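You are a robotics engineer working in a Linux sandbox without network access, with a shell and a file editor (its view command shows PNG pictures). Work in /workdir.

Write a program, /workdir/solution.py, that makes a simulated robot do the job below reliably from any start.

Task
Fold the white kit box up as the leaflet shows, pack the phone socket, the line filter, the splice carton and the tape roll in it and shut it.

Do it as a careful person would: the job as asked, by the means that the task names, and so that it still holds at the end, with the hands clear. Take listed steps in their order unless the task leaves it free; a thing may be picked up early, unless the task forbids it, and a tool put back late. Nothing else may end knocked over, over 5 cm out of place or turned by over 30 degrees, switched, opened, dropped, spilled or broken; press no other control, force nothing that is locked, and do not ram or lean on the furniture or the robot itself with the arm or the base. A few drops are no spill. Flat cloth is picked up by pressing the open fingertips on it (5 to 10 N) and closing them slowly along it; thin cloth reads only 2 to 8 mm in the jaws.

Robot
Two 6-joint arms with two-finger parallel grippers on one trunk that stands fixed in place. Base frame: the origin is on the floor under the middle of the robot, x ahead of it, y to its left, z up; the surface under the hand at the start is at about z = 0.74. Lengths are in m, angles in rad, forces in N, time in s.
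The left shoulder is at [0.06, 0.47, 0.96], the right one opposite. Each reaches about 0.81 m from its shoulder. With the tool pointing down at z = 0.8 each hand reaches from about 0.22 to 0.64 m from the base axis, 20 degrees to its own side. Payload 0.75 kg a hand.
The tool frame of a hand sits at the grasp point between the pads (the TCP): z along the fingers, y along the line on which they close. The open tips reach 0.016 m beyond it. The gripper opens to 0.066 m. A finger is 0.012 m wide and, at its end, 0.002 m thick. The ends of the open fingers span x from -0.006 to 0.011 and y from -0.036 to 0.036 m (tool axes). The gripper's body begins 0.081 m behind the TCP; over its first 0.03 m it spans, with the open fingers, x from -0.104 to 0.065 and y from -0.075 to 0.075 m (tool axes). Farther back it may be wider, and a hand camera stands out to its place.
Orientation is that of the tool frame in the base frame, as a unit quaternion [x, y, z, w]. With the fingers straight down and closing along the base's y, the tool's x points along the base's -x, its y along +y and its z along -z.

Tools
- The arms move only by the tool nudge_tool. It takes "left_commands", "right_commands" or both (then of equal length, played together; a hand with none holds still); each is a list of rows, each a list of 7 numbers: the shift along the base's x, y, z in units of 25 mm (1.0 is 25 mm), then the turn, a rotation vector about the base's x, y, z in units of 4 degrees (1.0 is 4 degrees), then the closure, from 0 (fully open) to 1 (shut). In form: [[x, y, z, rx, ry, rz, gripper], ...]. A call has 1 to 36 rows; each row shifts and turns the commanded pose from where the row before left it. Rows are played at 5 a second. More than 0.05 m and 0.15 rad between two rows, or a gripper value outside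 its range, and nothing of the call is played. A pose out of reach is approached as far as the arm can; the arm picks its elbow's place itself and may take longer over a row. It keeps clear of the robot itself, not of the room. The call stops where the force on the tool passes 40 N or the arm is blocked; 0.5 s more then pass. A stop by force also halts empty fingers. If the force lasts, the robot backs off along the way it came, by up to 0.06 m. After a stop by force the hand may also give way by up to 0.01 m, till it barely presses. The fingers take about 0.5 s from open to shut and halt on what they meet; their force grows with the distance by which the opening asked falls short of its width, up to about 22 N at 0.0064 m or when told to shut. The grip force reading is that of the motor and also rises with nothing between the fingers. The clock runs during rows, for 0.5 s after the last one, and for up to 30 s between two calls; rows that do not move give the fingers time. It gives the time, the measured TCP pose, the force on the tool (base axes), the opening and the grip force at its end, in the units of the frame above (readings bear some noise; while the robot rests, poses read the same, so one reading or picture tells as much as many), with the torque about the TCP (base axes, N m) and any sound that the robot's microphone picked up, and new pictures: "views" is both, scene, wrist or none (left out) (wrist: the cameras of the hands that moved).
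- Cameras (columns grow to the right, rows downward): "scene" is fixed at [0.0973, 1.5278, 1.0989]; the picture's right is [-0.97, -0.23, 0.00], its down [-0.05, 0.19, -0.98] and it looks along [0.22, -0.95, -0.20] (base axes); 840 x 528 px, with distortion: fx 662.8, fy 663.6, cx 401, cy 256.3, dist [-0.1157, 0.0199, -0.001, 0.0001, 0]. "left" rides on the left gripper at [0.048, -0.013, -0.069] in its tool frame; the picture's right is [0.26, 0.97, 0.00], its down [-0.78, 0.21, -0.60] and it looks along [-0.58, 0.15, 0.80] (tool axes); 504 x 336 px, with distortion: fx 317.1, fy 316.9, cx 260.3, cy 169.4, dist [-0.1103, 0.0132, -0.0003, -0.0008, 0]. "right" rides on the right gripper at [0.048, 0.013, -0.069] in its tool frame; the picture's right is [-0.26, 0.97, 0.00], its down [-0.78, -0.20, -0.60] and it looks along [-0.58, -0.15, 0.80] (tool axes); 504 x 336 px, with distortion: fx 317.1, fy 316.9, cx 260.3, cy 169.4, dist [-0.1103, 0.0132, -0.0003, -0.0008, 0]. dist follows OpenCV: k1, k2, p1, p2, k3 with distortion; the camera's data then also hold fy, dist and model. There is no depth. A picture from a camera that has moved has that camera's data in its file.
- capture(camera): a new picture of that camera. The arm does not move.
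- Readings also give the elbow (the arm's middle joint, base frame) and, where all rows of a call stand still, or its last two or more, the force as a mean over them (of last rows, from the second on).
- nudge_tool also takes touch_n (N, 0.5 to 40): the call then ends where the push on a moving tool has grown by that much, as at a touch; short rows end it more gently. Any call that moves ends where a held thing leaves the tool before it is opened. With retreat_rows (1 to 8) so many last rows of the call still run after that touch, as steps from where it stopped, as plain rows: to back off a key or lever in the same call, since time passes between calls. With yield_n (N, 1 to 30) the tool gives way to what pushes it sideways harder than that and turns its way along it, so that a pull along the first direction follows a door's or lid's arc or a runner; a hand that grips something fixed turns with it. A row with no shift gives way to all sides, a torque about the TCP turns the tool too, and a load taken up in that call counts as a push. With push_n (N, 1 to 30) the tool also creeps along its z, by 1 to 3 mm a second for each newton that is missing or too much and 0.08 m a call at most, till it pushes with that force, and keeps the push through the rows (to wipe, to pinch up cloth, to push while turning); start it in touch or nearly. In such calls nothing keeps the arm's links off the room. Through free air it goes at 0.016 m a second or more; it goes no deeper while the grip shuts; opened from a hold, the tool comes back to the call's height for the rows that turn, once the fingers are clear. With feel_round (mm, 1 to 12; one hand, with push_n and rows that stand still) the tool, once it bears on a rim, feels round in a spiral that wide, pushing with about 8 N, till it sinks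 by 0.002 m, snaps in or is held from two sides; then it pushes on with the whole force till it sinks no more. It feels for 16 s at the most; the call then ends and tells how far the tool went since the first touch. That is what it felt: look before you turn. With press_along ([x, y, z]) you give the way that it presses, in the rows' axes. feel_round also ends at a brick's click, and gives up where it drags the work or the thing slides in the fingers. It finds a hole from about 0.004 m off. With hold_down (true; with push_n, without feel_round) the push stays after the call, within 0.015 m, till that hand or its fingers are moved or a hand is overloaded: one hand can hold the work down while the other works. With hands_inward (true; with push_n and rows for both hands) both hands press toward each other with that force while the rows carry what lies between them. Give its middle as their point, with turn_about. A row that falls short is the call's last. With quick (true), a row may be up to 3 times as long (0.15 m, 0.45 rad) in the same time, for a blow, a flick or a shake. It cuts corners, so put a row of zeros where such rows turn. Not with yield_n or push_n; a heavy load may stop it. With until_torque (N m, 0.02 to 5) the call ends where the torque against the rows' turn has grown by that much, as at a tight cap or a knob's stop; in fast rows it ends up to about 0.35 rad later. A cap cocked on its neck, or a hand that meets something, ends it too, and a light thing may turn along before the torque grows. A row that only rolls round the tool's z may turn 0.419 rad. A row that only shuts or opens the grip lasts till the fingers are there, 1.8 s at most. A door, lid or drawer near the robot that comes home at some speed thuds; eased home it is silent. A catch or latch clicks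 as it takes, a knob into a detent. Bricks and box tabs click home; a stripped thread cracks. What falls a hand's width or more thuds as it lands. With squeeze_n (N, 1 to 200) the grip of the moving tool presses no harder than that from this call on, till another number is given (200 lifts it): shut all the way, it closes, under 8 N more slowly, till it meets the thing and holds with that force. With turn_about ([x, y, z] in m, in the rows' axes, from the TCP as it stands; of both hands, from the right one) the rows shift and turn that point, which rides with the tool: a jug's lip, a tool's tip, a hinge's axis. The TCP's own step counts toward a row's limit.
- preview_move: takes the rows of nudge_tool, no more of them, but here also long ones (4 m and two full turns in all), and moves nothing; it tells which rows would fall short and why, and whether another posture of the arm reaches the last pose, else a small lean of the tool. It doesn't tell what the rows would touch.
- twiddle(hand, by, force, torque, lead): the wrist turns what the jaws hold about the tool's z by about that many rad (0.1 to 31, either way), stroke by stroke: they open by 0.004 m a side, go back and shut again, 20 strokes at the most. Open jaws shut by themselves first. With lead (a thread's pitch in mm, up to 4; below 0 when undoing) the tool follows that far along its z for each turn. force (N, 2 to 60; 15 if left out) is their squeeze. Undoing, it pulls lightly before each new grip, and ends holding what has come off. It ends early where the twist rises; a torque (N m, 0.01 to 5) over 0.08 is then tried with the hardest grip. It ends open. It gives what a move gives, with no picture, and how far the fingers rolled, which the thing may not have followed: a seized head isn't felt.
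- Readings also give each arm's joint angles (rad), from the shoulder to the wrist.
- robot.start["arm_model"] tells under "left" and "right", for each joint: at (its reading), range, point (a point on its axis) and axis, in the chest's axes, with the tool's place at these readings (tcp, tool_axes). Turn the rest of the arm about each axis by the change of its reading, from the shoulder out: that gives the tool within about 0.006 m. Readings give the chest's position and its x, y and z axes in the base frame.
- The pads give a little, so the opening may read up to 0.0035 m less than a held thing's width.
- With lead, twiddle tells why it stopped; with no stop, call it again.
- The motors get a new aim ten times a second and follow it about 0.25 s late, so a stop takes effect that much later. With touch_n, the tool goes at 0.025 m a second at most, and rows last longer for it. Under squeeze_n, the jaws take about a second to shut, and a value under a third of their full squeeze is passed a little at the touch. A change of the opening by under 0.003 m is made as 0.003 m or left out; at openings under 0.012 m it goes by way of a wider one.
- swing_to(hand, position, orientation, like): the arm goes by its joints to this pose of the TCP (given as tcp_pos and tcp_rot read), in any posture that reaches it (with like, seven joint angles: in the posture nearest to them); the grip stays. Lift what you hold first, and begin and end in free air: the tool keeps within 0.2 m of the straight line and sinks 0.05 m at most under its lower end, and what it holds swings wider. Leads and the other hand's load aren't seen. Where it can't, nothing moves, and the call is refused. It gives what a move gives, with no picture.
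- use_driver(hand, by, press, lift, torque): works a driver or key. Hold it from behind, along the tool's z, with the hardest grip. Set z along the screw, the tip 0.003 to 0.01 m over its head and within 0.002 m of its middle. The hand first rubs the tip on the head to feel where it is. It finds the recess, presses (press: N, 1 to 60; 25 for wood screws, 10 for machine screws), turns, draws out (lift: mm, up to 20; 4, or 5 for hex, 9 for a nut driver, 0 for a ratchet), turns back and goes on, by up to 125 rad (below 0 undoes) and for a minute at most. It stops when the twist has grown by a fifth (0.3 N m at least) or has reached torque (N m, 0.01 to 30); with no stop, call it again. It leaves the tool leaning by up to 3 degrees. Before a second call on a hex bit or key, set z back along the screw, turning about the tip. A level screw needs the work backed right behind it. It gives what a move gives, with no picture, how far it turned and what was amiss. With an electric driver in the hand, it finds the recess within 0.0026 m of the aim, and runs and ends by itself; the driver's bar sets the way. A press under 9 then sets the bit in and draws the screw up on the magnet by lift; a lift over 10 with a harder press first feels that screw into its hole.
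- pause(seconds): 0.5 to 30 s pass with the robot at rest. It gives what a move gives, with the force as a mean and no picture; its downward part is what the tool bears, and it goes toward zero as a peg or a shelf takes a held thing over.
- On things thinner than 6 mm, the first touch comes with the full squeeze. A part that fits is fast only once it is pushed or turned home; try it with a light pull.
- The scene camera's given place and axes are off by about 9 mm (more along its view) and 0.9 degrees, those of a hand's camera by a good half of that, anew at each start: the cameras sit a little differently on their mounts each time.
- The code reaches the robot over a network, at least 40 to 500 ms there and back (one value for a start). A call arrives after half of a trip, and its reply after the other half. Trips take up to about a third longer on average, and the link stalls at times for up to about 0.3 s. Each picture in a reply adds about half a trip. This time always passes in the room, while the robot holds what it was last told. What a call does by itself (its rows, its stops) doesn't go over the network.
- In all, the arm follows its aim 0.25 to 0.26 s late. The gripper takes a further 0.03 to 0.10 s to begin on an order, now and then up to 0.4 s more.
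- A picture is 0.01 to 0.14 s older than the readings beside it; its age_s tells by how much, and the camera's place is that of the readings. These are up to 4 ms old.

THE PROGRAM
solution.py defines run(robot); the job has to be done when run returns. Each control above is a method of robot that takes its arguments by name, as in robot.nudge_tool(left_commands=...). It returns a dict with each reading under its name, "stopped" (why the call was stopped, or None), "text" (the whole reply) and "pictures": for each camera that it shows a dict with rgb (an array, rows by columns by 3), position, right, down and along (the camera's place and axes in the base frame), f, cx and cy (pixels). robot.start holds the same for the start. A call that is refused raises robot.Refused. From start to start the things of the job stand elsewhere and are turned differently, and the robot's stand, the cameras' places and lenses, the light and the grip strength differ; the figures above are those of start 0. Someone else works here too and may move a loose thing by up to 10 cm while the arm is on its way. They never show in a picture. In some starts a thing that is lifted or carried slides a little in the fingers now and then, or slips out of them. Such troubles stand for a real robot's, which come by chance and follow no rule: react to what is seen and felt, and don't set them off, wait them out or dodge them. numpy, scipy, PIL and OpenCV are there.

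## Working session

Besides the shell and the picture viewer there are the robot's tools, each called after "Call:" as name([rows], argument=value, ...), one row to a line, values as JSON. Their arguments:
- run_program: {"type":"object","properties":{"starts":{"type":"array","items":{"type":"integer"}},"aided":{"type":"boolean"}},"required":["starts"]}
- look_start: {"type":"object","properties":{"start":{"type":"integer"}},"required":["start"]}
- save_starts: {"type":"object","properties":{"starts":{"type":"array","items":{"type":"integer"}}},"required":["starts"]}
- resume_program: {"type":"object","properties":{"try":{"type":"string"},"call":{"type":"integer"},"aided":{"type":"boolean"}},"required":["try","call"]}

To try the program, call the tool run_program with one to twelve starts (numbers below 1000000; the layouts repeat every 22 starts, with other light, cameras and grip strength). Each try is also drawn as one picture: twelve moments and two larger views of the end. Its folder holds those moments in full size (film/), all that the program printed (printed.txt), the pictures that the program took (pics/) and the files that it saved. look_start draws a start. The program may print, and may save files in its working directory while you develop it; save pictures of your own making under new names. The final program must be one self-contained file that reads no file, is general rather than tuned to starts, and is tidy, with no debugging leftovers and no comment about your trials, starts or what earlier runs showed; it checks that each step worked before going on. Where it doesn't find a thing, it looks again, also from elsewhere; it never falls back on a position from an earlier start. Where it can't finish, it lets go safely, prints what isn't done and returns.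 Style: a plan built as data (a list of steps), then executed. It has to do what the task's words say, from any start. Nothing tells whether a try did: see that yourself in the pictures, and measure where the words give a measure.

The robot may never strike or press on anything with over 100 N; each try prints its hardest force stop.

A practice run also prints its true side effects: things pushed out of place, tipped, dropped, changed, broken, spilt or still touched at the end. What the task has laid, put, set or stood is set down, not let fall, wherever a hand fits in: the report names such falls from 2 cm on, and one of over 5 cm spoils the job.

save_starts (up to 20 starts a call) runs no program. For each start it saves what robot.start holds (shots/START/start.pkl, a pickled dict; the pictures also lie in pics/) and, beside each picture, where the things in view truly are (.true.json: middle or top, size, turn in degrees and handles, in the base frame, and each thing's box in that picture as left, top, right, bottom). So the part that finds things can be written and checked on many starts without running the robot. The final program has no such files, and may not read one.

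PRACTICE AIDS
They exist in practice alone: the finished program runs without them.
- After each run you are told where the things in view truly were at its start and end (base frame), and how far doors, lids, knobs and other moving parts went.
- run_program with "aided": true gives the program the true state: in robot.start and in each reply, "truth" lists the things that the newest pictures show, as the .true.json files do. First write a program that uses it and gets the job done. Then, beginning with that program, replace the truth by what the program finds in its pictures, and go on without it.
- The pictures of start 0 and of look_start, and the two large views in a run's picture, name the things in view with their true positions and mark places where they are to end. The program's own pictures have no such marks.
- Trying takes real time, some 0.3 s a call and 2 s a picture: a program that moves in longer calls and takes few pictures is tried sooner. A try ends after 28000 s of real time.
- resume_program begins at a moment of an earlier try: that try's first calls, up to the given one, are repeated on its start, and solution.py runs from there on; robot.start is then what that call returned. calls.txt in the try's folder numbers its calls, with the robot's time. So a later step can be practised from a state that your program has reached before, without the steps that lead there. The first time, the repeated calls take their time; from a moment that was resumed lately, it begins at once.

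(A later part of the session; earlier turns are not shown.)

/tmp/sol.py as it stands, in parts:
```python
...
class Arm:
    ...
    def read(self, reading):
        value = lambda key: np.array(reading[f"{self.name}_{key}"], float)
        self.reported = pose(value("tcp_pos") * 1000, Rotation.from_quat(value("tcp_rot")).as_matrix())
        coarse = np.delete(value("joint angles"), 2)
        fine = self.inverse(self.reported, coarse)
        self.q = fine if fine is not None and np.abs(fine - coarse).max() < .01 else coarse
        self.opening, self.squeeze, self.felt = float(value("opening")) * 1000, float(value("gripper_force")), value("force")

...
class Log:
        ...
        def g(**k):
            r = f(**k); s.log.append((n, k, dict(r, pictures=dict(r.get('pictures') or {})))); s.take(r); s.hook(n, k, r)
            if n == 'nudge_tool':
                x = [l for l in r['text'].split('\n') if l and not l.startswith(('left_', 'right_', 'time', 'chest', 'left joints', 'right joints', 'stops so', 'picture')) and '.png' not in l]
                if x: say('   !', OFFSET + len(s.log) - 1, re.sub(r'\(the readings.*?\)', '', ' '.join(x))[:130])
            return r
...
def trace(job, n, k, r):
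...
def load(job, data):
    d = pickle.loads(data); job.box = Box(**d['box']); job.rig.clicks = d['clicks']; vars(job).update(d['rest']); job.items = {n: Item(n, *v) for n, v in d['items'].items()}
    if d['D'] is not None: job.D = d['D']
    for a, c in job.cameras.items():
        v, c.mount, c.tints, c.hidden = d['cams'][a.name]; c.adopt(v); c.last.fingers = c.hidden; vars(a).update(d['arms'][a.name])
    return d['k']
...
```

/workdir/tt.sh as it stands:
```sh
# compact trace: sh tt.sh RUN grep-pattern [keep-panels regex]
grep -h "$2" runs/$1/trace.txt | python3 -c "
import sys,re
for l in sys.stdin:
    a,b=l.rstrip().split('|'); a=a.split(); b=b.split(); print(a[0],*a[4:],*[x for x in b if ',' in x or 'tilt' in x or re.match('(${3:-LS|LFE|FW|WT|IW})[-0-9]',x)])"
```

View /workdir/v/a.png

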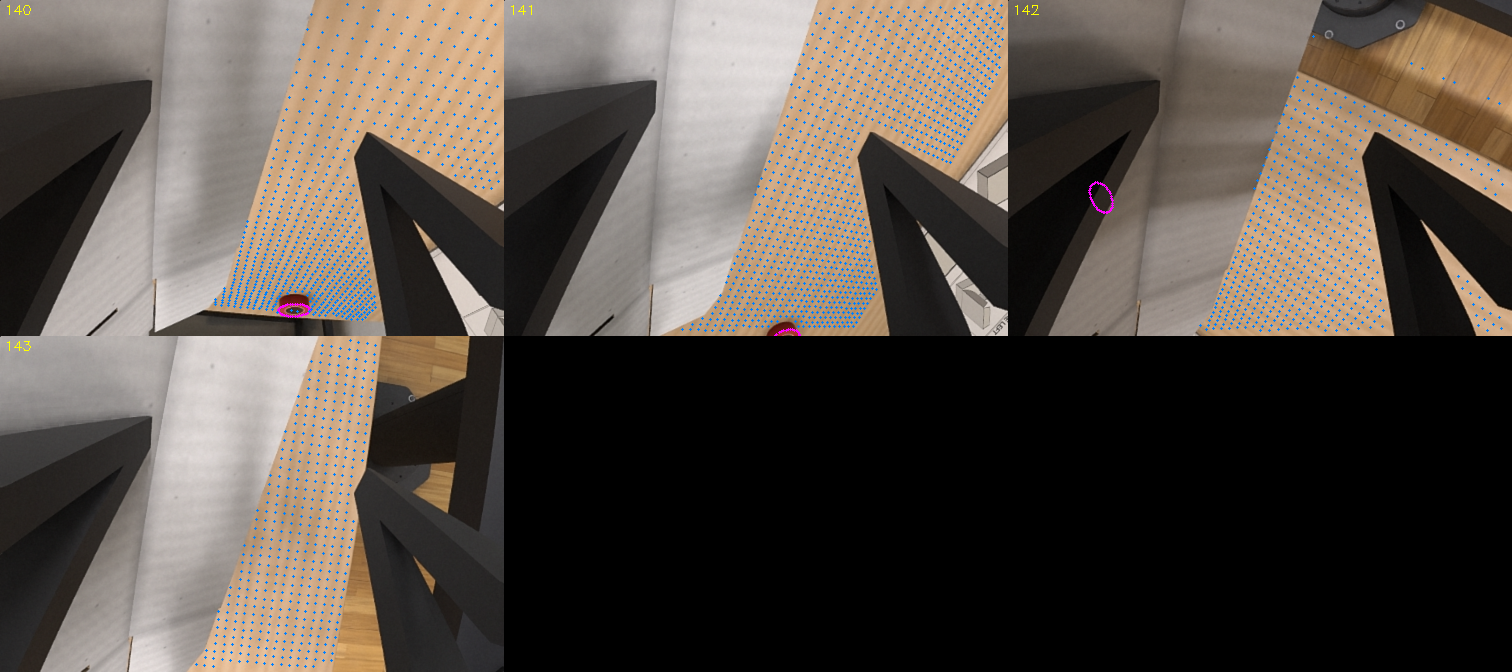

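```bash
cd /workdir && cat > an52.py <<'EOF'
# inset at the end of each lift / after relax, from the trace
import re,glob,sys,numpy as np
from collections import defaultdict
H={'LS':(0,-1,91,51.9),'RS':(0,1,91,51.9),'LW':(0,-1,87.5,45.1),'RW':(0,1,87.5,45.1),'FL':(1,1,328.7,44.7)}
N={'left side':'LS','right side':'RS','left wing':'LW','right wing':'RW','flap up':'FL'}
R=defaultdict(list)
for d in sorted(glob.glob(f'runs/{sys.argv[1]}_start*')):
    steps=[(int(m[2]),m[1]) for m in re.finditer(r'# \d+ (.*?) c(\d+)',open(d+'/out.txt').read())]
    T=open(d+'/trace.txt').read().split('\n')
    for i,l in enumerate(T):
        if ' release:' in l and ' lift:' in T[i-1].split('l[')[0] and 'release' not in T[i-1]:
            c=int(l.split()[0][1:]); name=[n for k,n in steps if k<=c][-1]; p=[v for k,v in N.items() if k in name]
            if not p: continue
            p=p[0]; ax,s,h,L=H[p]; o=[]
            for ll in (T[i-1],l,T[i+1]):
                m=re.search(r'l\[(.*?)\]e.*? w([\d.]+)/\S+ g(\d+).*\| (\S+,\S+)?( tilt\d+)?',ll); 
                if not m or not m[4]: o.append(None); continue
                tip=np.array(eval(m[1]),float); w=float(m[2]); e=np.array(eval(m[4])); a=re.search(p+r'(-?\d+)',ll.split('|')[1]); a=int(a[1]) if a else 0
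                y0=tip[1]; hinge=s*h+e[ax]+(-np.radians(e[2])*y0 if ax==0 else 0)
                roll=np.arcsin(np.clip((tip[2]-1)/(w/2),0,.75)); inset=s*(hinge-tip[ax])+w/2*np.cos(roll)
                o.append((round(inset,1),a,round(w),int(m[3]),m[5] or ''))
            if o[0] and o[1]: R[p].append(f"{o[0][0]:.0f}>{o[1][0]:.0f}(a{o[0][1]}>{o[1][1]})"+(' STUCK' if o[2] and o[2][4] and int(o[2][4][5:])>10 else ''))
for p in R: print(p,len(R[p]),' '.join(R[p]))
EOF
python3 an52.py 064
```

```text
LS 30 12>12(a54>22) 14>-1(a79>55) 22>20(a110>109) 11>12(a54>23) 13>13(a82>82) 13>13(a18>18) 15>6(a75>52) 24>23(a112>110) 10>11(a7>7) 12>8(a62>62) 14>14(a100>99) 9>9(a53>23) 14>15(a94>92) 10>10(a20>20) 13>11(a77>63) 22>22(a113>112) 10>9(a52>47) 13>-0(a83>65) 11>10(a19>19) 14>13(a78>78) 11>10(a14>14) 6>1(a64>54) 15>14(a98>97) 11>10(a8>8) -1>-1(a49>49) 13>13(a80>77) 12>10(a54>24) 15>14(a92>91) 12>15(a55>23) 14>5(a88>84)
RS 38 9>9(a7>7) -2>-2(a16>16) -1>-2(a58>26) 1>0(a72>72) 10>10(a8>8) 7>6(a59>26) -1>-1(a74>74) 10>10(a9>9) -2>-1(a48>48) 14>-1(a82>53) 10>11(a3>3) 7>6(a54>23) 7>6(a75>76) 10>10(a7>7) 5>6(a56>25) STUCK 1>1(a0>0) 7>7(a52>22) 15>16(a81>68) 12>11(a10>10) 8>8(a62>28) 15>14(a94>94) 8>8(a5>5) 3>3(a53>23) 12>14(a80>67) 10>9(a7>7) 8>9(a59>26) 14>14(a95>95) 10>10(a9>9) 2>1(a55>26) 14>14(a95>94) 11>11(a0>0) 13>13(a8>8) 7>2(a58>26) 16>13(a98>95) 10>10(a5>5) 6>5(a55>23) -2>-1(a71>71) 22>21(a112>112)
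LW 28 17>17(a60>26) 24>25(a103>103) 18>19(a62>28) 23>23(a106>106) 20>20(a62>28) 26>25(a110>109) 18>17(a0>0) 20>20(a0>0) 18>17(a64>64) 19>18(a111>109) 16>16(a62>28) 23>22(a109>108) 18>17(a62>28) 22>22(a107>107) 16>14(a24>24) 22>23(a104>104) 15>14(a0>0) 18>17(a0>0) 19>19(a64>28) 20>18(a106>105) 14>15(a2>2) 15>12(a61>59) 21>20(a107>106) 16>16(a0>0) 16>16(a62>63) 22>22(a112>110) 16>16(a62>28) 21>20(a106>105)
RW 36 15>15(a2>2) 12>13(a14>14) 17>17(a75>35) 22>22(a119>118) 16>16(a13>13) 5>4(a60>59) -1>-2(a78>60) 12>12(a0>0) 18>19(a5>5) 15>15(a67>32) 20>20(a116>115) 18>18(a4>4) 17>17(a10>10) 12>10(a66>33) 22>23(a116>115) 14>14(a60>27) 18>19(a104>103) 13>16(a59>26) 20>20(a106>105) 16>17(a8>8) 1>2(a24>24) -1>-0(a70>70) 24>23(a118>117) 14>13(a15>15) 7>6(a62>62) 24>23(a116>115) 16>17(a2>2) 10>10(a17>17) 1>-2(a60>59) -0>-2(a76>76) 21>20(a15>15) 19>18(a77>78) 17>16(a6>6) 16>16(a7>7) 5>4(a52>52) 6>5(a76>74)
FL 31 19>19(a16>16) 17>10(a77>67) 25>25(a119>118) 18>19(a64>28) 21>21(a109>109) 19>18(a15>15) 20>21(a79>79) 19>19(a0>0) 19>19(a0>0) 19>19(a0>0) 19>18(a0>0) 19>19(a0>0) 19>19(a0>0) 17>15(a63>62) 23>23(a112>112) 17>17(a5>5) 16>12(a66>30) 21>22(a112>111) 17>18(a62>28) 20>20(a109>107) 16>15(a60>60) 22>22(a110>110) 18>17(a0>0) 17>17(a63>28) 24>24(a112>111) 19>18(a64>28) 21>20(a105>104) 18>19(a41>28) 21>20(a111>109) 14>13(a60>59) 25>25(a112>111)
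```

```bash
cd /workdir && for s in 116 118; do grep -n "tilt" runs/062_start$s/trace.txt | head -1 | cut -d: -f1 | while read n; do sed -n "$((n-4)),$((n))p" runs/062_start$s/trace.txt | cut -c1-150; done; done; grep -n "def release" -A8 old/src_062/d_strokes.py; python3 - <<'EOF'
import pickle,numpy as np
L=pickle.load(open('/workdir/runs/064_start117/log.pkl','rb'))
for c in (138,139):
    print(c,{k:v for k,v in L[c][1].items() if 'comm' not in k}); print(np.round(L[c][1]['left_commands'],2)[:6])
EOF
```

```text
c163 t452 settle:374 seat:1284 l[-101,255,5]e[1,0,0] w66.0/66 g0 F7 | 0.7,0.8,-0.0 LS80 RS76 LFE-5 LBE-5 LW9
c164 t453 seat:1285 lift:1294 l[-103,256,0]e[-1,1,-1] w66.0/66 g0 F11 | 0.7,0.8,-0.0 LS80 RS76 LFE-5 LBE-5 LW9
c165 t455 lift:1295 crease:1423 l[-102,256,0]e[-1,1,-1] w61.5/56 g7 F17 | -0.4,0.7,0.1 LS80 RS76 LFE-5 LBE-5 LW9
c166 t458 lift:1303 crease:1423 l[-89,256,19]e[0,1,-2] w50.4/44 g8 F25 | -0.4,0.7,0.1 LS80 RS76 LFE-5 LBE-5 LW71
c167 t461 release:1315 lift:1308 l[-103,256,71]e[1,1,1] w66.0/66 g0 F7 | -18.2,-4.0,-0.6 tilt62 LS79 RS76 LFE-5 LBE-5 BW-3 LID-5 LW33
c142 t450 fold:1345 crease:1423 l[95,10,72]e[0,0,1] w49.6/50 g0 F3 | -4.3,0.8,0.3 LS69 RS69
c143 t453 picture_from:1091 view:1104 l[73,144,173]e[-4,0,2] w65.5/66 g0 F3 | -4.1,0.7,0.4 LS69 RS69
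c144 t456 slide_box:1393 bring_to:1407 l[-95,1,89]e[-1,1,1] w59.4/60 g0 F8 | 0.5,-0.1,0.4 LS69 RS69
c145 t458 slide_box:1395 bring_to:1407 l[-94,1,17]e[0,1,-1] w59.4/60 g0 F4 | 0.5,-0.1,0.4 LS69 RS69
c146 t460 slide_box:1396 bring_to:1407 l[-95,3,16]e[-1,3,-2] w0.8/0 g32 F3 | -3.0,0.0,0.4 tilt2 LS91 RS68
97:    def release(self):
98-        """Ease the anchor, let the panel spring back and rise clear of it."""
99-        T, width = self.arm.true_pose(), self.arm.opening
100-        aside = T[:3, 1] * self.sense * (OPEN - width) / 2
101-        self.move(Via(force=-EZ * 6, rows=1), Via(pose(aside / 2) @ T, width + 1, rows=1), Via(pose(aside) @ T, (width + OPEN) / 2, rows=1),
102-                  Via(pose(aside + EZ * 3) @ T, OPEN, EZ * 0, 1), pose(aside + EZ * 15 + self.outward * 8) @ T,
103-                  self.pose(0, OPEN, 70), squeeze_n=FULL_SQUEEZE)
104-
105-    def fold(self, goal):
138 {}
[[-0.02 -0.04 -0.02 -0.05  0.05 -0.05  0.18]
 [ 0.25 -0.07  0.4  -0.01 -0.41  0.07  0.18]]
139 {'squeeze_n': 200}
[[ 0.4   0.01  0.13 -0.25  0.04  0.1   0.18]
 [ 0.    0.1   0.14  0.04  0.03  0.    0.1 ]
 [ 0.23 -0.09  0.73 -0.14 -0.44  0.06  0.  ]
 [ 0.49 -0.16  0.7  -0.18 -0.17 -0.01  0.  ]
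 [ 0.03  0.01  0.11  0.    0.66 -0.03  0.  ]
 [ 0.03  0.01  0.11  0.    0.66 -0.03  0.  ]]
```

```bash
cd /workdir && for s in 112 131 127 113; do echo == $s; grep "lid_shut" runs/064_start$s/trace.txt | head -11 | sed 's/ reach:[0-9]*//; s/ work:[0-9]*//; s/LS9[0-9] //; s/RS9[0-9] //; s/[LR]FE9[0-9] //g; s/[LR]BE8[0-9] //g; s/FW90 //; s/WT[0-9]* //; s/IW[0-9]* //' | cut -c1-170; done
```

```text
== 112
c593 t1669 lid_shut:1719 l[0,346,163]e[0,1,-2] w3.2/4 g0 F4 | -0.1,1.2,-0.0 BW19 LID4 LW85 RW93 FL66
c594 t1674 lid_shut:1720 r[2,-124,95]e[2,0,1] w56.0/56 g0 F9 | -0.1,1.2,-0.0 BW19 LID4 RW93 FL66
c595 t1676 lid_shut:1722 r[4,-99,36]e[4,1,2] w56.0/56 g0 F12 | -0.3,2.2,-0.2 BW19 LID4 RW93 FL66
c596 t1682 lid_shut:1723 l[0,117,182]e[0,4,-3] w3.2/4 g0 F8 | -0.3,3.0,-0.3 BW74 LID16 LW85 RW93 FL66
c597 t1685 lid_shut:1724 l[0,106,52]e[0,3,0] w20.0/20 g0 F7 | -0.5,3.4,-0.3 LBE90 RBE90 BW89 LID10 RW93
c598 t1688 lid_shut:1725 l[18,91,62]e[18,24,5] w64.7/66 g0 F30 | 14.9,-12.6,-1.9 LBE114 RBE113 BW91 LID36 RW93
c599 t1689 settle:379 lid_shut:1726 l[19,85,63]e[19,18,5] w64.1/66 g0 F34 | 15.5,-17.6,-2.2 LBE120 RBE120 BW91 LID36 RW93
c600 t1690 settle:379 lid_shut:1726 l[19,85,63]e[19,18,5] w65.8/66 g0 F5 | 15.5,-20.3,-2.2 LBE110 RBE110 BW91 LID36 RW93
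== 131
c565 t1712 lid_shut:1719 l[-1,349,160]e[-1,0,0] w4.6/4 g0 F3 | -0.3,1.1,-0.4 BW22 LID-2 LW85 RW92 FL59
c566 t1717 lid_shut:1720 r[0,-125,95]e[0,0,1] w56.0/56 g0 F8 | -0.1,1.1,-0.4 BW23 LID-2 RW92 FL59
c567 t1719 lid_shut:1722 r[2,-100,35]e[2,-1,1] w56.0/56 g0 F10 | -0.2,1.3,-0.1 BW22 LID-2 RW92 FL59
c568 t1725 lid_shut:1723 l[-1,113,186]e[-1,0,1] w4.6/4 g0 F9 | -0.1,1.6,-0.2 BW82 LID6 LW85 RW92 FL59
c569 t1728 lid_shut:1724 l[0,104,53]e[0,1,1] w20.3/20 g0 F8 | -0.2,2.1,-0.1 LBE90 RBE90 BW90 LID3 RW92
c570 t1731 lid_shut:1725 l[17,90,64]e[18,22,6] w64.7/66 g0 F21 | 12.6,-13.1,-2.2 LBE112 RBE112 BW91 LID36 RW92
c571 t1732 settle:379 lid_shut:1726 l[18,84,64]e[18,17,6] w63.8/66 g0 F30 | 12.3,-18.1,-2.2 LBE118 RBE118 BW91 LID36 RW92
c572 t1733 settle:379 lid_shut:1726 l[17,83,64]e[18,16,6] w66.1/66 g0 F2 | 12.4,-20.8,-2.2 LBE111 RBE111 BW91 LID36 RW92
== 127
c546 t1585 lid_shut:1719 l[-1,347,163]e[-1,-1,1] w3.1/4 g0 F9 | 0.7,0.2,0.1 BW22 LW90 RW93 FL72
c547 t1590 lid_shut:1720 r[-1,-125,95]e[-1,0,0] w56.1/56 g0 F8 | 0.7,0.2,0.3 BW22 RW93 FL72
c548 t1592 lid_shut:1722 r[0,-100,36]e[0,0,1] w56.1/56 g0 F10 | 0.7,0.2,0.3 BW22 RW93 FL72
c549 t1598 lid_shut:1723 l[1,113,185]e[1,0,0] w2.9/4 g0 F7 | 0.7,0.6,0.4 BW81 LID6 LW90 RW93 FL72
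c550 t1601 lid_shut:1724 l[1,104,53]e[1,1,2] w19.7/20 g0 F7 | 1.0,0.5,0.2 LBE90 RBE90 BW90 LID3 RW93
c551 t1604 lid_shut:1725 l[2,67,60]e[2,0,2] w64.0/66 g0 F5 | 0.7,-1.5,-0.1 LBE90 RBE90 BW90 LID67 FL72
c552 t1606 settle:379 lid_shut:1726 l[2,66,60]e[2,-1,2] w63.8/66 g0 F7 | 0.7,-1.2,-0.1 LBE90 RBE90 BW90 LID67 FL72
c553 t1607 settle:379 lid_shut:1726 l[0,66,58]e[0,-1,0] w64.1/66 g0 F3 | 0.3,-0.9,0.2 LBE90 RBE90 BW90 LID69 FL72
c554 t1609 lid_shut:1728 r[2,-98,101]e[2,1,1] w56.1/56 g0 F9 | 0.3,-0.9,0.2 LBE90 RBE90 BW90 LID69 FL72
c555 t1612 lid_shut:1730 l[-1,66,57]e[-1,0,-1] w64.0/66 g0 F3 r[2,-77,81]e[2,1,1] w56.1/56 g0 F12 | 0.3,-0.9,0.2 LBE90 RBE90 BW90 LID71 FL120
c556 t1614 lid_shut:1731 l[0,63,54]e[0,-3,2] w63.8/64 g0 F11 r[0,-84,62]e[0,0,0] w56.1/56 g0 F3 | 1.3,-1.8,0.2 LBE90 RBE90 BW90 LID78 FL121
== 113
c500 t1486 lid_shut:1719 l[-2,353,152]e[-2,-1,1] w4.5/4 g0 F3 | 0.1,0.4,0.3 BW20 LID-2 LW90 RW90 FL72
c501 t1491 lid_shut:1720 r[0,-125,95]e[0,0,0] w56.0/56 g0 F9 | 0.3,0.5,0.2 BW20 LID-2 RW90 FL72
c502 t1493 lid_shut:1722 r[2,-100,34]e[2,0,0] w56.0/56 g0 F10 | 0.0,0.5,0.3 BW20 LID-2 RW90 FL72
c503 t1499 lid_shut:1723 l[1,112,187]e[1,-1,2] w4.5/4 g0 F8 | -0.3,1.0,0.5 BW82 LID7 LW90 RW90 FL72
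c504 t1502 lid_shut:1724 l[1,104,54]e[1,1,3] w19.8/20 g0 F7 | -0.1,1.0,0.4 LBE90 RBE90 BW90 LID3 RW90
c505 t1505 lid_shut:1725 l[2,66,62]e[2,-1,4] w64.6/66 g0 F9 | -0.4,-0.4,0.1 LBE90 RBE90 BW90 LID66 FL71
c506 t1506 settle:379 lid_shut:1726 l[0,67,59]e[0,0,1] w64.6/66 g1 F3 | -0.4,-0.0,0.1 LBE90 RBE90 BW90 LID69 FL71
c507 t1509 lid_shut:1728 r[1,-98,102]e[1,1,2] w56.0/56 g0 F9 | -0.4,-0.0,0.1 LBE90 RBE90 BW90 LID69 FL71
c508 t1511 lid_shut:1730 l[-2,67,57]e[-2,1,-1] w64.6/66 g0 F4 r[1,-78,81]e[1,0,1] w56.0/56 g0 F12 | -0.4,-0.0,0.1 LBE90 RBE90 BW89 LID72 FL117
c509 t1514 lid_shut:1731 l[0,63,54]e[0,-2,2] w64.3/64 g0 F10 r[0,-83,61]e[0,1,-1] w56.0/56 g0 F3 | 0.5,-1.0,0.1 LBE90 RBE90 BW90 LID78 FL121
c510 t1516 lid_shut:1734 l[0,63,53]e[0,-3,1] w64.6/64 g0 F6 r[1,-164,123]e[0,1,1] w56.0/56 g0 F10 | 0.6,-0.8,0.1 LBE90 RBE90 BW90 LID79 LW90 RW90 FL96
```

```bash
cd /workdir && python3 - <<'EOF'
import glob,re
for d in sorted(glob.glob('runs/0[3-6]*_start*')):
    try: T=open(d+'/trace.txt').read().split('\n')
    except: continue
    ls=[l for l in T if ' lid_shut:' in l.split('|')[0] or ' shut_lid:' in l.split('|')[0]]
    if not ls: continue
    g=lambda p:(lambda m:m[0] if m else '?')([x for l in ls[:5] for x in re.findall(p+r'(-?\d+)',l.split('|')[1])])
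    print(d[5:],'LW',g('LW'),'RW',g('RW'),'FL',g('FL'),'LS',g('LS'),'RS',g('RS'),'maxLID',max([int(x) for l in ls for x in re.findall(r'LID(-?\d+)',l)] or [0]), 'maxLBE',max([int(x) for l in ls for x in re.findall(r'LBE(-?\d+)',l)] or [0]))
EOF
grep -n "wing" src/b_vision.py | head
```

```text
058_start14 LW 89 RW 90 FL 68 LS 91 RS 91 maxLID 94 maxLBE 90
058_start4 LW 90 RW 92 FL 69 LS 91 RS 91 maxLID 94 maxLBE 90
059_start15 LW 88 RW 93 FL 69 LS 90 RS 91 maxLID -10 maxLBE 86
060_start22 LW 90 RW 94 FL 68 LS 91 RS 90 maxLID 94 maxLBE 90
062_start112 LW 90 RW 84 FL 62 LS 91 RS 91 maxLID -2 maxLBE 86
062_start115 LW 91 RW 95 FL 69 LS 90 RS 91 maxLID 94 maxLBE 90
062_start119 LW 89 RW 94 FL 69 LS 91 RS 90 maxLID 94 maxLBE 91
062_start121 LW 90 RW 89 FL 69 LS 91 RS 90 maxLID 92 maxLBE 90
062_start122 LW 90 RW 95 FL 69 LS 91 RS 91 maxLID 93 maxLBE 90
064_start112 LW 85 RW 93 FL 66 LS 91 RS 91 maxLID 36 maxLBE 120
064_start113 LW 90 RW 90 FL 72 LS 91 RS 91 maxLID 94 maxLBE 90
064_start116 LW 90 RW 92 FL 73 LS 90 RS 91 maxLID 94 maxLBE 90
064_start118 LW 89 RW 96 FL 71 LS 91 RS 91 maxLID 93 maxLBE 91
064_start123 LW 90 RW 90 FL 69 LS 91 RS 91 maxLID 94 maxLBE 91
064_start127 LW 90 RW 93 FL 72 LS 91 RS 90 maxLID 94 maxLBE 90
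064_start131 LW 85 RW 92 FL 59 LS 91 RS 90 maxLID 36 maxLBE 118
33:        panels[f"{side} lid wing"] = Panel("lid", 87.5 * s, EX * s, mirrored(
```

```bash
cd /workdir && sed -n 1,135p src/b_vision.py
```

```text
# ---------------------------------------------------------------- the box

# Box axes: origin in the middle of the floor's inner face, x to the right side, y to the lid.
CARD, CARD_TOP = 1.6, 741.6
Panel = namedtuple("Panel", "parent hinge outward outline")


def both_halves(half):
    half = np.array(half, float)
    return np.r_[half, half[::-1] * [-1, 1]]


def box_panels():
    panels = {
        "floor": Panel(None, None, None, both_halves([(91, -94.5), (91, 94.6)])),
        "front wall": Panel("floor", -94.5, -EY, both_halves([(91, -146.6), (91, -94.5)])),
        "wall top": Panel("front wall", -146.6, -EY, both_halves([(88.5, -151.4), (91, -146.6)])),
        "inner wall": Panel("wall top", -151.4, -EY, both_halves(
            [(32.7, -202.1), (35, -204.1), (66.5, -204.1), (68.2, -202.1), (85.5, -202.1), (88.5, -151.4)])),
        "back wall": Panel("floor", 94.6, EY, both_halves([(91, 94.6), (91, 146.7)])),
        "lid": Panel("back wall", 146.7, EY, both_halves([(87.5, 146.7), (87.5, 328.7)])),
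        "lid flap": Panel("lid", 328.7, EY, both_halves([(83.5, 328.7), (71.7, 373.4)])),
    }
    for side, s in (("right", 1), ("left", -1)):
        mirrored = lambda points: (np.array(points, float) * [s, 1])[::s]
        panels[f"{side} side"] = Panel("floor", 91 * s, EX * s, mirrored([(91, -92.1), (142.9, -92.1), (142.9, 92.1), (91, 92.1)]))
        panels[f"{side} front ear"] = Panel(f"{side} side", -92.1, -EY, mirrored(
            [(92.8, -92.1), (92.8, -152.5), (131.2, -152.5), (141.4, -132.6), (141.4, -92.1)]))
        panels[f"{side} back ear"] = Panel(f"{side} side", 92.1, EY, mirrored(
            [(92.8, 92.1), (141.5, 92.1), (141.5, 128.4), (131.5, 148.4), (92.8, 148.4)]))
        panels[f"{side} lid wing"] = Panel("lid", 87.5 * s, EX * s, mirrored(
            [(87.5, 150.6), (100.3, 154.4), (113.2, 166.8), (123.2, 182.2), (132.6, 200.5), (132.6, 306.2), (87.5, 324.2)]))
    return panels


PANELS = box_panels()
ROLLED = {"front wall": 90, "wall top": 87.5, "inner wall": 92, "left front ear": 90, "right front ear": 90}


def rim_samples(outline, spacing=4):
    """Points along a panel's edges, with the direction that leads off the panel."""
    points, outward = [], []
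    for a, b in zip(outline, np.roll(outline, -1, 0)):
        length = norm(b - a)
        if length > 7:
            along, n = (b - a) / length, max(1, int((length - 4) / spacing))
            points += [[*(a + along * (2 + (k + .5) * (length - 4) / n)), 0] for k in range(n)]
            outward += [[along[1], -along[0], 0]] * n
    return np.reshape(points, (-1, 3)), np.reshape(outward, (-1, 3))


def is_cut(name, points):
    """Which of a panel's rim points lie on a cut edge rather than on a crease."""
    creases = [panel for other, panel in PANELS.items() if panel.parent and name in (other, panel.parent)]
    return np.all([np.abs(points @ np.abs(panel.outward) - panel.hinge) > .1 for panel in creases], 0)


def family(name):
    """A panel and all that hang on it."""
    return [name] + [member for child, panel in PANELS.items() if panel.parent == name for member in family(child)]


def half_planes(outline):
    hull = cv2.convexHull(np.float32(outline))[:, 0].astype(float)
    normals = np.array([unit([dy, -dx]) for dx, dy in np.roll(hull, -1, 0) - hull])
    return normals.T, (normals * hull).sum(1)


def face_samples(outline, spacing=3):
    """Points all over a convex outline."""
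    (normals, limits), low, high = half_planes(outline), outline.min(0), outline.max(0)
    xs, ys = (np.linspace(a, b, int((b - a) / spacing) + 2) for a, b in zip(low, high))
    points = np.array([(x, y, 0) for x in xs for y in ys])
    return points[(points[:, :2] @ normals - limits < .5).all(1)]


FACES = {name: face_samples(panel.outline) for name, panel in PANELS.items()}
RIMS = {name: rim_samples(panel.outline) for name, panel in PANELS.items()}
RIM_POINTS, RIM_OUTWARD = map(np.concatenate, zip(*RIMS.values()))
RIM_OWNER = np.concatenate([[k] * len(points) for k, (points, _) in enumerate(RIMS.values())]).astype(int)
RIM_PANEL = np.array(list(PANELS))[RIM_OWNER]
RIM_CUT = np.concatenate([is_cut(name, points) for name, (points, _) in RIMS.items()])
HULLS = {name: half_planes(panel.outline) for name, panel in PANELS.items()}


class Box:
    """Where the box lies and how far each panel is folded."""

    def __init__(self, x, y, yaw, angles=None):
        self.x, self.y, self.yaw = x, y, yaw
        self.angles = dict(angles or dict.fromkeys(PANELS, 0.))

    def but(self, dx=0, dy=0, dyaw=0, angles=()):
        return Box(self.x + dx, self.y + dy, self.yaw + dyaw, {**self.angles, **dict(angles)})

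    @property
    def frame(self):
        return pose([self.x, self.y, CARD_TOP], about_z(np.radians(self.yaw)))

    def placements(self):
        """For each panel, the pose that takes points of the flat blank to the base frame."""
        placed = {"floor": self.frame}
        for name, panel in list(PANELS.items())[1:]:
            placed[name] = placed[panel.parent]
            if self.angles[name]:
                pivot = np.abs(panel.outward) * panel.hinge - EZ * CARD / 2
                R = turn(np.cross(panel.outward, EZ), self.angles[name])
                placed[name] = placed[name] @ pose(pivot - R @ pivot, R)
        return placed

    def points(self):
        return np.concatenate([carry(T, FACES[name]) for name, T in self.placements().items()])

    def toward(self, other, share):
        """The box this share of the way to another place, turning about the middle of the blank."""
        start, end = (carry(box.frame, EY * 85) for box in (self, other))
        yaw = self.yaw + (other.yaw - self.yaw) * share
        return Box(*(start + (end - start) * share - turn(EZ, yaw) @ EY * 85)[:2], yaw, self.angles)

    def rim(self, depths=0):
        """The panels' edges, at these depths under their inner faces: points, directions along them and off the panels."""
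        T = np.array(list(self.placements().values()))[RIM_OWNER]
        turned = lambda vectors: (T[:, :3, :3] @ vectors[..., None])[..., 0]
        return (turned(RIM_POINTS - np.multiply.outer(depths, EZ)) + T[:, :3, 3],
                turned(np.cross(EZ, RIM_OUTWARD)), turned(RIM_OUTWARD))

    def faces(self, eye):
        """For each panel, whether the eye sees its outer face, and whether the face seen is bright."""
        T = np.array(list(self.placements().values()))
        outer = ((eye - T[:, :3, 3]) * T[:, :3, 2]).sum(1) < 0
        return outer, ~outer | (T[:, 2, 2] < -.4)

    def seen_through(self, eye, points):
```

```bash
cd /workdir && cat rl.sh; for s in 131 112; do echo == $s; sh rl.sh 064_start$s | cut -c1-130 | head -70; done
```

```text
# roll trace: sh rl.sh RUN
sh tt.sh $1 "roll_inner_wall\|click_tabs\|scoop" 'LS|RS|LFE|RFE|FW|WT|IW' | sed 's/ LS\([0-9]*\) RS\([0-9]*\)/ S\1,\2/; s/ LFE\([0-9]*\) RFE\([0-9]*\)/ E\1,\2/; s/ [-0-9.]*,[-0-9.]*,[-0-9.]* / /; s/ g0//'
== 131
c327 r[-1,-200,81]e[-1,-1,1] w34.8/34 F8 S74,72 E69,69 IW10
c328 r[0,-198,15]e[0,1,1] w34.8/34 F7 S74,72 E69,69 IW10
c329 r[-1,-198,15]e[-1,1,1] w34.8/34 F9 S74,72 E69,69 IW10
c330 r[-1,-200,12]e[-1,-1,-2] w34.8/34 F3 S74,72 E69,69 IW10
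c331 r[2,-171,21]e[2,-2,0] w35.1/34 g1 F6 S74,72 E68,69 FW6 WT4 IW15
c332 r[4,-99,81]e[4,-2,0] w66.1/66 F13 S70,69 E77,76 FW59 WT6 IW18
c333 r[0,-189,68]e[0,2,1] w60.0/60 F10 S70,69 E69,69 FW27 IW12
c345 r[0,-198,81]e[0,1,1] w33.1/34 F8 S70,69 E68,69 IW12
c346 r[1,-198,15]e[1,1,0] w33.1/34 F8 S70,69 E68,69 IW12
c347 r[-1,-198,14]e[-1,1,0] w33.1/34 F4 S70,69 E68,69 IW12
c348 r[-1,-199,14]e[-1,0,-1] w33.1/34 F7 S70,69 E68,69 IW12
c349 r[3,-172,21]e[3,-3,0] w33.3/34 F7 S70,69 E68,69 WT8 IW21
c350 r[7,-119,41]e[7,-4,2] w36.0/36 g1 F9 S70,69 E68,69 WT96 IW28
c351 r[-1,-188,69]e[-1,2,1] w59.7/60 F10 S70,69 E68,69 WT47 IW13
c359 r[-11,-182,69]e[-1,0,0] w65.5/66 F8 S70,69 E68,69 FW9 WT47 IW13
c360 r[-9,-90,66]e[1,-2,-1] w65.8/66 F5 S69,68 E83,83 FW73 WT46 IW13
c361 r[-5,-78,69]e[5,-3,0] w65.8/66 g1 F9 S70,69 E104,105 FW91 WT37 IW12
c362 r[-9,-82,61]e[1,-2,0] w45.8/46 g1 F4 S71,70 E106,106 FW93 WT35 IW11
c363 r[-6,-73,56]e[4,5,13] w34.5/35 g1 F16 S81,81 E115,115 FW94 WT53 IW22
c364 r[-11,-87,66]e[-1,0,-1] w66.1/66 F12 S81,78 E87,86 FW77 WT44 IW13
c365 r[-7,-78,69]e[3,-2,0] w66.1/66 F11 S81,78 E98,100 FW91 WT40 IW13
c366 r[-9,-82,61]e[1,-1,0] w45.8/46 F4 S77,77 E104,104 FW93 WT40 IW12
c367 r[-5,-78,50]e[5,0,6] w34.8/35 F17 S87,87 E99,100 FW91 WT67 IW23
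c368 r[-5,-80,46]e[5,4,20] w27.8/26 g7 F25 S87,87 E98,98 FW91 WT54 IW53
c369 r[-8,-83,12]e[2,3,5] w22.3/22 g1 F18 S90,90 E90,90 FW90 WT98 IW60
c370 r[-8,-91,13]e[2,2,6] w5.2/0 g34 F20 S89,89 E90,90 FW90 WT73 IW107
c371 r[-9,-91,12]e[1,1,5] w6.1/5 g4 F7 S89,89 E90,90 FW90 WT74 IW106
c389 r[-11,-182,69]e[-1,0,1] w66.1/66 F9 S81,81 E81,81 FW51 WT48 IW57
c390 r[-9,-90,66]e[1,-1,-1] w66.1/66 F4 S78,78 E90,91 FW73 WT39 IW51
c391 r[-5,-80,69]e[5,-4,0] w66.1/66 F11 S80,79 E104,106 FW89 WT34 IW48
c392 r[-8,-82,61]e[2,-2,0] w45.5/46 F4 S81,80 E108,110 FW92 WT34 IW46
c393 r[-6,-76,53]e[4,2,9] w36.8/35 F16 S82,82 E103,104 FW92 WT30 IW58
c394 r[-10,-88,67]e[0,0,0] w66.1/66 F13 S82,82 E87,87 FW76 WT38 IW55
c395 r[-5,-80,69]e[5,-4,0] w66.1/66 F12 S82,82 E99,100 FW89 WT37 IW51
c396 r[-7,-83,61]e[3,-3,0] w45.5/46 F4 S83,83 E100,101 FW91 WT36 IW51
c397 r[-9,-80,45]e[1,-1,1] w35.1/35 g1 F14 S85,85 E89,89 FW87 WT47 IW61
c398 r[-5,-81,35]e[5,2,9] w26.1/26 g1 F14 S86,86 E92,92 FW91 WT43 IW89
c399 r[-6,-85,12]e[4,1,5] w22.0/22 F15 S88,88 E90,90 FW89 WT62 IW99
c400 r[-6,-91,9]e[4,1,2] w5.2/0 g33 F20 S89,89 E90,90 FW90 WT72 IW108
c401 r[-9,-91,6]e[1,1,-1] w6.1/5 g4 F7 S89,89 E90,90 FW90 WT76 IW104
c402 r[-11,-94,2]e[-1,-2,-5] w11.6/11 g1 F7 S89,89 E90,90 FW90 WT79 IW102
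c403 r[-12,-92,1]e[-2,0,-6] w5.8/0 g8 F13 S89,89 E90,90 FW90 WT79 IW101
c404 r[-12,-92,1]e[-2,0,-6] w5.8/12 g8 F7 S89,89 E90,90 FW90 WT79 IW101
c422 r[-10,-182,69]e[0,-1,1] w66.1/66 F10 S81,81 E81,81 FW50 WT47 IW58
c423 r[-10,-90,66]e[0,-1,-1] w66.1/66 F3 S79,78 E91,93 FW74 WT39 IW52
c424 r[-5,-78,69]e[5,-3,-1] w66.1/66 F12 S80,80 E107,109 FW91 WT33 IW48
c425 r[-8,-82,61]e[2,-1,0] w46.7/46 g1 F3 S81,80 E113,115 FW94 WT33 IW48
c426 r[-5,-76,53]e[5,2,9] w36.8/35 F17 S82,82 E105,105 FW92 WT31 IW56
c427 r[-11,-87,67]e[-1,0,0] w65.8/66 F11 S82,82 E88,88 FW78 WT37 IW55
c428 r[-5,-79,69]e[5,-3,0] w65.8/66 F10 S83,83 E100,102 FW91 WT36 IW53
c429 r[-5,-83,61]e[5,-3,0] w46.4/46 F3 S83,83 E97,97 FW91 WT36 IW52
c430 r[-9,-80,43]e[1,-2,0] w34.8/35 g1 F17 S85,85 E89,89 FW88 WT48 IW61
c431 r[-6,-83,36]e[4,0,10] w24.6/26 g3 F5 S86,86 E92,92 FW90 WT44 IW88
c432 r[-3,-79,26]e[8,7,19] w20.9/22 g1 F13 S88,88 E90,90 FW89 WT67 IW86
c433 r[-7,-87,24]e[4,5,17] w5.5/0 g33 F2 S89,89 E90,90 FW90 WT74 IW106
c434 r[-7,-88,17]e[3,4,10] w6.4/5 g4 F7 S89,89 E90,90 FW90 WT79 IW101
c435 r[-8,-90,13]e[2,3,6] w16.5/11 F4 S89,89 E90,90 FW90 WT80 IW99
c436 r[-8,-91,13]e[2,2,6] w5.8/0 g8 F5 S89,89 E90,90 FW90 WT81 IW100
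c437 r[-7,-91,14]e[3,2,7] w12.8/12 F0 S89,89 E90,90 FW90 WT80 IW99
c438 r[-6,-80,86]e[4,7,17] w23.8/24 F5 S89,89 E90,90 FW90 WT80 IW99
c439 r[-6,-78,80]e[4,6,19] w1.4/2 F12 S89,89 E90,90 FW90 WT80 IW99
c440 r[-8,-81,66]e[2,3,5] w1.4/2 F17 S89,89 E90,90 FW90 WT80 IW99
c441 r[-9,-82,63]e[1,2,2] w1.4/2 F6 S89,89 E90,90 FW90 WT80 IW99
c442 r[-13,-85,47]e[-3,-1,-7] w0.6/2 F19 S89,89 E90,90 FW90 WT90 IW89
c443 r[-13,-86,68]e[-3,1,-1] w1.4/2 F5 S89,89 E90,90 FW90 WT90 IW89
== 112
c340 r[0,-198,79]e[0,2,-1] w34.2/34 F8 S72,74 E68,69 IW6
c341 r[0,-196,16]e[0,3,2] w34.2/34 F8 S72,74 E68,69 IW6
c342 r[1,-197,15]e[1,2,0] w34.2/34 F4 S72,74 E68,69 IW6
c343 r[-1,-199,15]e[-1,0,0] w34.2/34 F11 S72,74 E68,69 IW6
c344 r[4,-174,20]e[4,-4,-1] w34.5/34 g1 F7 S72,74 E68,69 FW6 WT4 IW12
c345 r[6,-102,81]e[6,-5,0] w66.1/66 F14 S70,71 E76,77 FW58 WT6 IW14
c346 r[0,-192,68]e[0,-1,1] w60.0/60 F11 S70,71 E68,69 FW25 IW9
c357 r[1,-200,82]e[1,-1,2] w33.1/34 F9 S70,71 E68,69 IW9
c358 r[0,-199,15]e[0,0,1] w33.1/34 F9 S70,71 E68,69 IW9
c359 r[5,-174,21]e[5,-4,0] w33.3/34 g1 F7 S70,71 E68,69 WT10 IW19
c360 r[6,-119,40]e[6,-4,1] w36.0/36 F12 S70,71 E69,69 WT102 IW22
c361 r[-3,-189,68]e[-3,1,1] w60.0/60 F10 S70,71 E68,69 WT50 IW10
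c370 r[-8,-183,69]e[2,-1,0] w66.1/66 F8 S70,71 E68,69 FW9 WT50 IW10
c371 r[-8,-91,69]e[2,-3,2] w66.1/66 F3 S69,70 E82,82 FW72 WT50 IW9
c372 r[-6,-78,70]e[4,-2,1] w66.1/66 F12 S69,70 E103,102 FW90 WT41 IW8
c373 r[-9,-82,62]e[1,-1,1] w46.1/46 F3 S71,72 E104,104 FW92 WT38 IW8
c374 r[-5,-76,56]e[5,3,13] w34.2/35 g1 F16 S83,83 E110,110 FW93 WT59 IW18
c375 r[-11,-88,68]e[-1,-1,1] w66.1/66 F12 S81,82 E86,87 FW75 WT50 IW9
c376 r[-7,-77,70]e[3,-2,1] w66.1/66 F11 S80,82 E98,97 FW91 WT44 IW9
c377 r[-10,-82,61]e[0,-2,1] w46.1/46 F3 S80,81 E98,97 FW90 WT44 IW9
c378 r[-8,-91,44]e[2,-13,0] w16.5/35 g4 F1 S90,90 E89,89 FW86 WT90 IW15
c379 l[1,52,3]e[1,1,-1] w40.6/40 F11 r[-4,-75,60]e[6,3,16] w35.7/35 g0 F15 S86,86 E93,93 FW89 WT65 IW12
c380 r[-6,-81,84]e[4,6,17] w65.8/66 F11 S82,83 E88,88 FW80 WT56 IW10
c381 r[-5,-73,86]e[5,3,16] w66.1/66 F11 S82,83 E97,95 FW89 WT51 IW9
c382 r[-5,-74,81]e[5,6,20] w45.8/46 F6 S82,82 E88,88 FW80 WT65 IW11
c383 r[-4,-72,64]e[6,6,20] w34.5/35 F14 S82,82 E87,87 FW73 WT73 IW12
c384 r[-4,-83,85]e[6,5,18] w65.5/66 F11 S80,81 E83,84 FW62 WT76 IW14
c385 r[-4,-71,88]e[6,4,18] w65.5/66 F10 S80,81 E96,93 FW75 WT72 IW13
c386 r[-5,-74,83]e[5,7,22] w45.8/46 F7 S81,81 E85,85 FW70 WT73 IW13
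c387 r[-4,-74,61]e[6,4,18] w34.5/35 F12 S85,85 E85,85 FW57 WT87 IW16
c388 r[-4,-81,85]e[6,6,18] w65.5/66 F11 S82,82 E82,82 FW51 WT86 IW16
c389 r[-4,-70,87]e[6,5,18] w65.5/66 F11 S81,81 E95,94 FW64 WT83 IW15
c390 r[-4,-74,83]e[6,7,22] w45.5/46 F6 S82,82 E84,84 FW62 WT80 IW15
c391 r[-3,-74,65]e[7,4,21] w36.5/35 F13 S82,82 E83,83 FW54 WT85 IW15
c392 r[-4,-82,85]e[6,5,18] w65.8/66 F9 S82,82 E80,80 FW46 WT88 IW16
c393 r[-3,-71,87]e[6,4,18] w65.8/66 F11 S82,82 E94,94 FW59 WT86 IW16
c394 r[-4,-73,84]e[6,7,23] w45.8/46 F7 S81,81 E84,84 FW61 WT80 IW15
c395 r[-4,-74,60]e[6,4,16] w35.4/35 F15 S87,87 E86,86 FW49 WT92 IW17
c396 r[-4,-71,56]e[6,12,31] w26.4/26 g1 F18 S89,90 E93,92 FW56 WT94 IW17
c414 r[-12,-181,67]e[-2,1,-1] w66.1/66 F8 S79,80 E78,80 FW49 WT54 IW10
c415 r[-9,-89,64]e[1,-1,-3] w66.1/66 F4 S76,78 E85,85 FW73 WT54 IW10
c416 r[-5,-78,67]e[5,-3,-2] w66.1/66 F12 S77,78 E102,101 FW91 WT45 IW8
c417 r[-8,-82,61]e[2,-1,0] w45.8/46 F4 S77,77 E106,105 FW93 WT44 IW8
c418 r[-5,-77,52]e[5,1,9] w36.5/35 g5 F17 S84,84 E102,102 FW92 WT46 IW42
c419 r[-9,-88,67]e[1,-1,0] w66.1/66 F12 S81,82 E87,87 FW76 WT50 IW18
c420 r[-5,-80,69]e[5,-4,0] w66.1/66 g1 F11 S81,82 E97,95 FW89 WT46 IW17
c421 r[-7,-83,61]e[3,-3,0] w46.4/46 F3 S81,81 E100,99 FW91 WT45 IW17
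c422 r[-5,-92,42]e[5,-13,-1] w16.2/35 g1 F3 S89,89 E90,90 FW88 WT93 IW26
c423 l[0,52,3]e[0,1,-1] w40.6/40 g1 F12 r[-1,-77,58]e[9,2,14] w35.7/35 F14 S85,86 E95,94 FW90 WT58 IW21
c424 r[-4,-84,83]e[6,4,16] w65.8/66 F10 S81,83 E87,88 FW78 WT58 IW18
c425 r[-3,-73,86]e[7,2,16] w66.1/66 F11 S81,83 E99,96 FW89 WT52 IW17
c426 r[-4,-76,81]e[6,5,21] w45.5/46 F5 S82,82 E87,87 FW74 WT65 IW20
c427 r[-2,-73,65]e[8,5,21] w36.2/35 F15 S82,82 E85,85 FW65 WT72 IW22
c428 r[-4,-82,86]e[6,5,19] w65.8/66 F11 S82,82 E82,82 FW56 WT76 IW24
c429 r[-5,-71,88]e[5,4,18] w65.8/66 F12 S81,81 E96,95 FW68 WT73 IW23
c430 r[-5,-75,83]e[5,6,22] w45.2/46 F6 S81,81 E84,84 FW62 WT72 IW23
c431 r[-4,-74,60]e[6,4,16] w35.4/35 F15 S88,88 E86,86 FW51 WT84 IW27
c432 r[-5,-83,85]e[5,5,18] w65.8/66 F11 S83,83 E80,80 FW44 WT82 IW26
c433 r[-3,-70,88]e[7,6,18] w65.8/66 F10 S82,82 E96,95 FW59 WT79 IW25
c434 r[-4,-73,84]e[6,8,23] w44.9/46 F8 S81,81 E83,83 FW60 WT73 IW24
c435 r[-3,-70,67]e[7,9,23] w35.7/35 F6 S82,82 E83,83 FW56 WT75 IW25
c436 r[-5,-81,85]e[5,6,19] w65.5/66 F11 S83,83 E81,81 FW46 WT81 IW26
c437 r[-5,-72,88]e[5,4,18] w65.5/66 F10 S82,82 E93,92 FW58 WT78 IW25
c438 r[-5,-74,84]e[5,6,23] w45.8/46 F6 S81,81 E83,83 FW58 WT73 IW24
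c439 r[-4,-73,60]e[6,5,17] w35.1/35 F15 S88,88 E87,86 FW50 WT84 IW27
c440 r[-4,-72,57]e[6,11,31] w25.8/26 F17 S90,90 E92,92 FW54 WT86 IW28
c458 r[-9,-182,69]e[1,0,1] w63.8/66 F9 S79,80 E79,80 FW50 WT54 IW18
c459 r[-10,-89,68]e[0,-1,1] w63.8/66 F4 S76,77 E85,86 FW75 WT53 IW18
c460 r[-6,-79,70]e[4,-3,0] w64.1/66 F12 S77,78 E102,101 FW90 WT43 IW16
c461 r[-9,-82,62]e[1,-1,1] w46.1/46 F4 S77,78 E104,104 FW92 WT42 IW16
```

```bash
cd /workdir && python3 - <<'EOF'
import pickle,glob,re
from collections import Counter
C=Counter()
for d in sorted(glob.glob('runs/064_start*')):
    L=pickle.load(open(d+'/log.pkl','rb'))
    for c,(n,k,r) in enumerate(L):
        if r.get('stopped') or 'out of reach' in r.get('text',''):
            t=[l for l in r['text'].split('\n') if 'stop' in l or 'reach' in l]
            print(d[-3:],c,[h for h in k if 'comm' in h],len(k.get('left_commands',k.get('right_commands',[]))),' / '.join(t)[:330])
EOF
```

```text
111 188 ['left_commands'] 21 stopped in row 21 (left hand): the held thing left the tool; the commanded pose is now the measured one
112 120 ['left_commands'] 16 stopped in row 16 (left hand): the held thing left the tool; the commanded pose is now the measured one
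112 146 ['left_commands'] 22 stopped in row 22 (left hand): the held thing left the tool; the commanded pose is now the measured one
112 378 ['right_commands'] 30 stopped in row 17 (right hand): the held thing left the tool; the commanded pose is now the measured one
112 422 ['right_commands'] 30 stopped in row 17 (right hand): the held thing left the tool; the commanded pose is now the measured one
112 468 ['right_commands'] 4 stopped in row 4 (right hand): the held thing left the tool; the commanded pose is now the measured one
112 470 ['right_commands'] 8 stopped in row 7 (right hand): the held thing left the tool; the commanded pose is now the measured one
112 600 ['left_commands'] 2 stops so far: 1 / stopped in row 2 (left hand): the arm was blocked (hand on something outside); the commanded pose is now the measured one
113 139 ['left_commands'] 21 stopped in row 21 (left hand): the held thing left the tool; the commanded pose is now the measured one
113 366 ['right_commands'] 4 stopped in row 4 (right hand): the held thing left the tool; the commanded pose is now the measured one
116 162 ['left_commands'] 21 stopped in row 21 (left hand): the held thing left the tool; the commanded pose is now the measured one
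118 91 ['left_commands'] 6 stopped in row 6 (left hand): the held thing left the tool; the commanded pose is now the measured one
118 92 ['left_commands'] 2 stopped in row 1 (left hand): the held thing left the tool; the commanded pose is now the measured one
122 139 ['left_commands'] 21 stopped in row 21 (left hand): the held thing left the tool; the commanded pose is now the measured one
122 208 ['left_commands'] 18 stopped in row 18 (left hand): the held thing left the tool; the commanded pose is now the measured one
123 167 ['left_commands'] 21 stopped in row 21 (left hand): the held thing left the tool; the commanded pose is now the measured one
123 184 ['left_commands'] 17 stopped in row 17 (left hand): the held thing left the tool; the commanded pose is now the measured one
123 448 ['right_commands'] 4 stopped in row 4 (right hand): the held thing left the tool; the commanded pose is now the measured one
127 33 ['left_commands'] 36 stopped in row 8 (left hand): the held thing left the tool; the commanded pose is now the measured one
127 185 ['left_commands'] 17 stopped in row 17 (left hand): the held thing left the tool; the commanded pose is now the measured one
127 408 ['right_commands'] 4 stopped in row 4 (right hand): the held thing left the tool; the commanded pose is now the measured one
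127 476 ['left_commands'] 25 stopped in row 5 (left hand): the held thing left the tool; the commanded pose is now the measured one
131 112 ['left_commands'] 16 stopped in row 16 (left hand): the held thing left the tool; the commanded pose is now the measured one
131 140 ['left_commands'] 20 stopped in row 20 (left hand): the held thing left the tool; the commanded pose is now the measured one
131 371 ['right_commands'] 8 stops so far: 1, the hardest at 40 N / stopped in row 2 (left hand): the force on the tool passed its limit at 40 N (the readings are from after the stop); the commanded pose is now the measured one
131 404 ['right_commands'] 5 right hand out of reach, approached as far as the arm can: row 1 (row 1: the arm can't take that pose from this posture; short by 0.0 m and 0.052 rad) / stops so far: 1, the hardest at 40 N
131 431 ['right_commands'] 5 stops so far: 1, the hardest at 40 N / stopped in row 5 (right hand): the held thing left the tool; the commanded pose is now the measured one
131 572 ['left_commands'] 2 stops so far: 2, the hardest at 40 N / stopped in row 2 (left hand): the arm was blocked (hand on something outside); the commanded pose is now the measured one
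```

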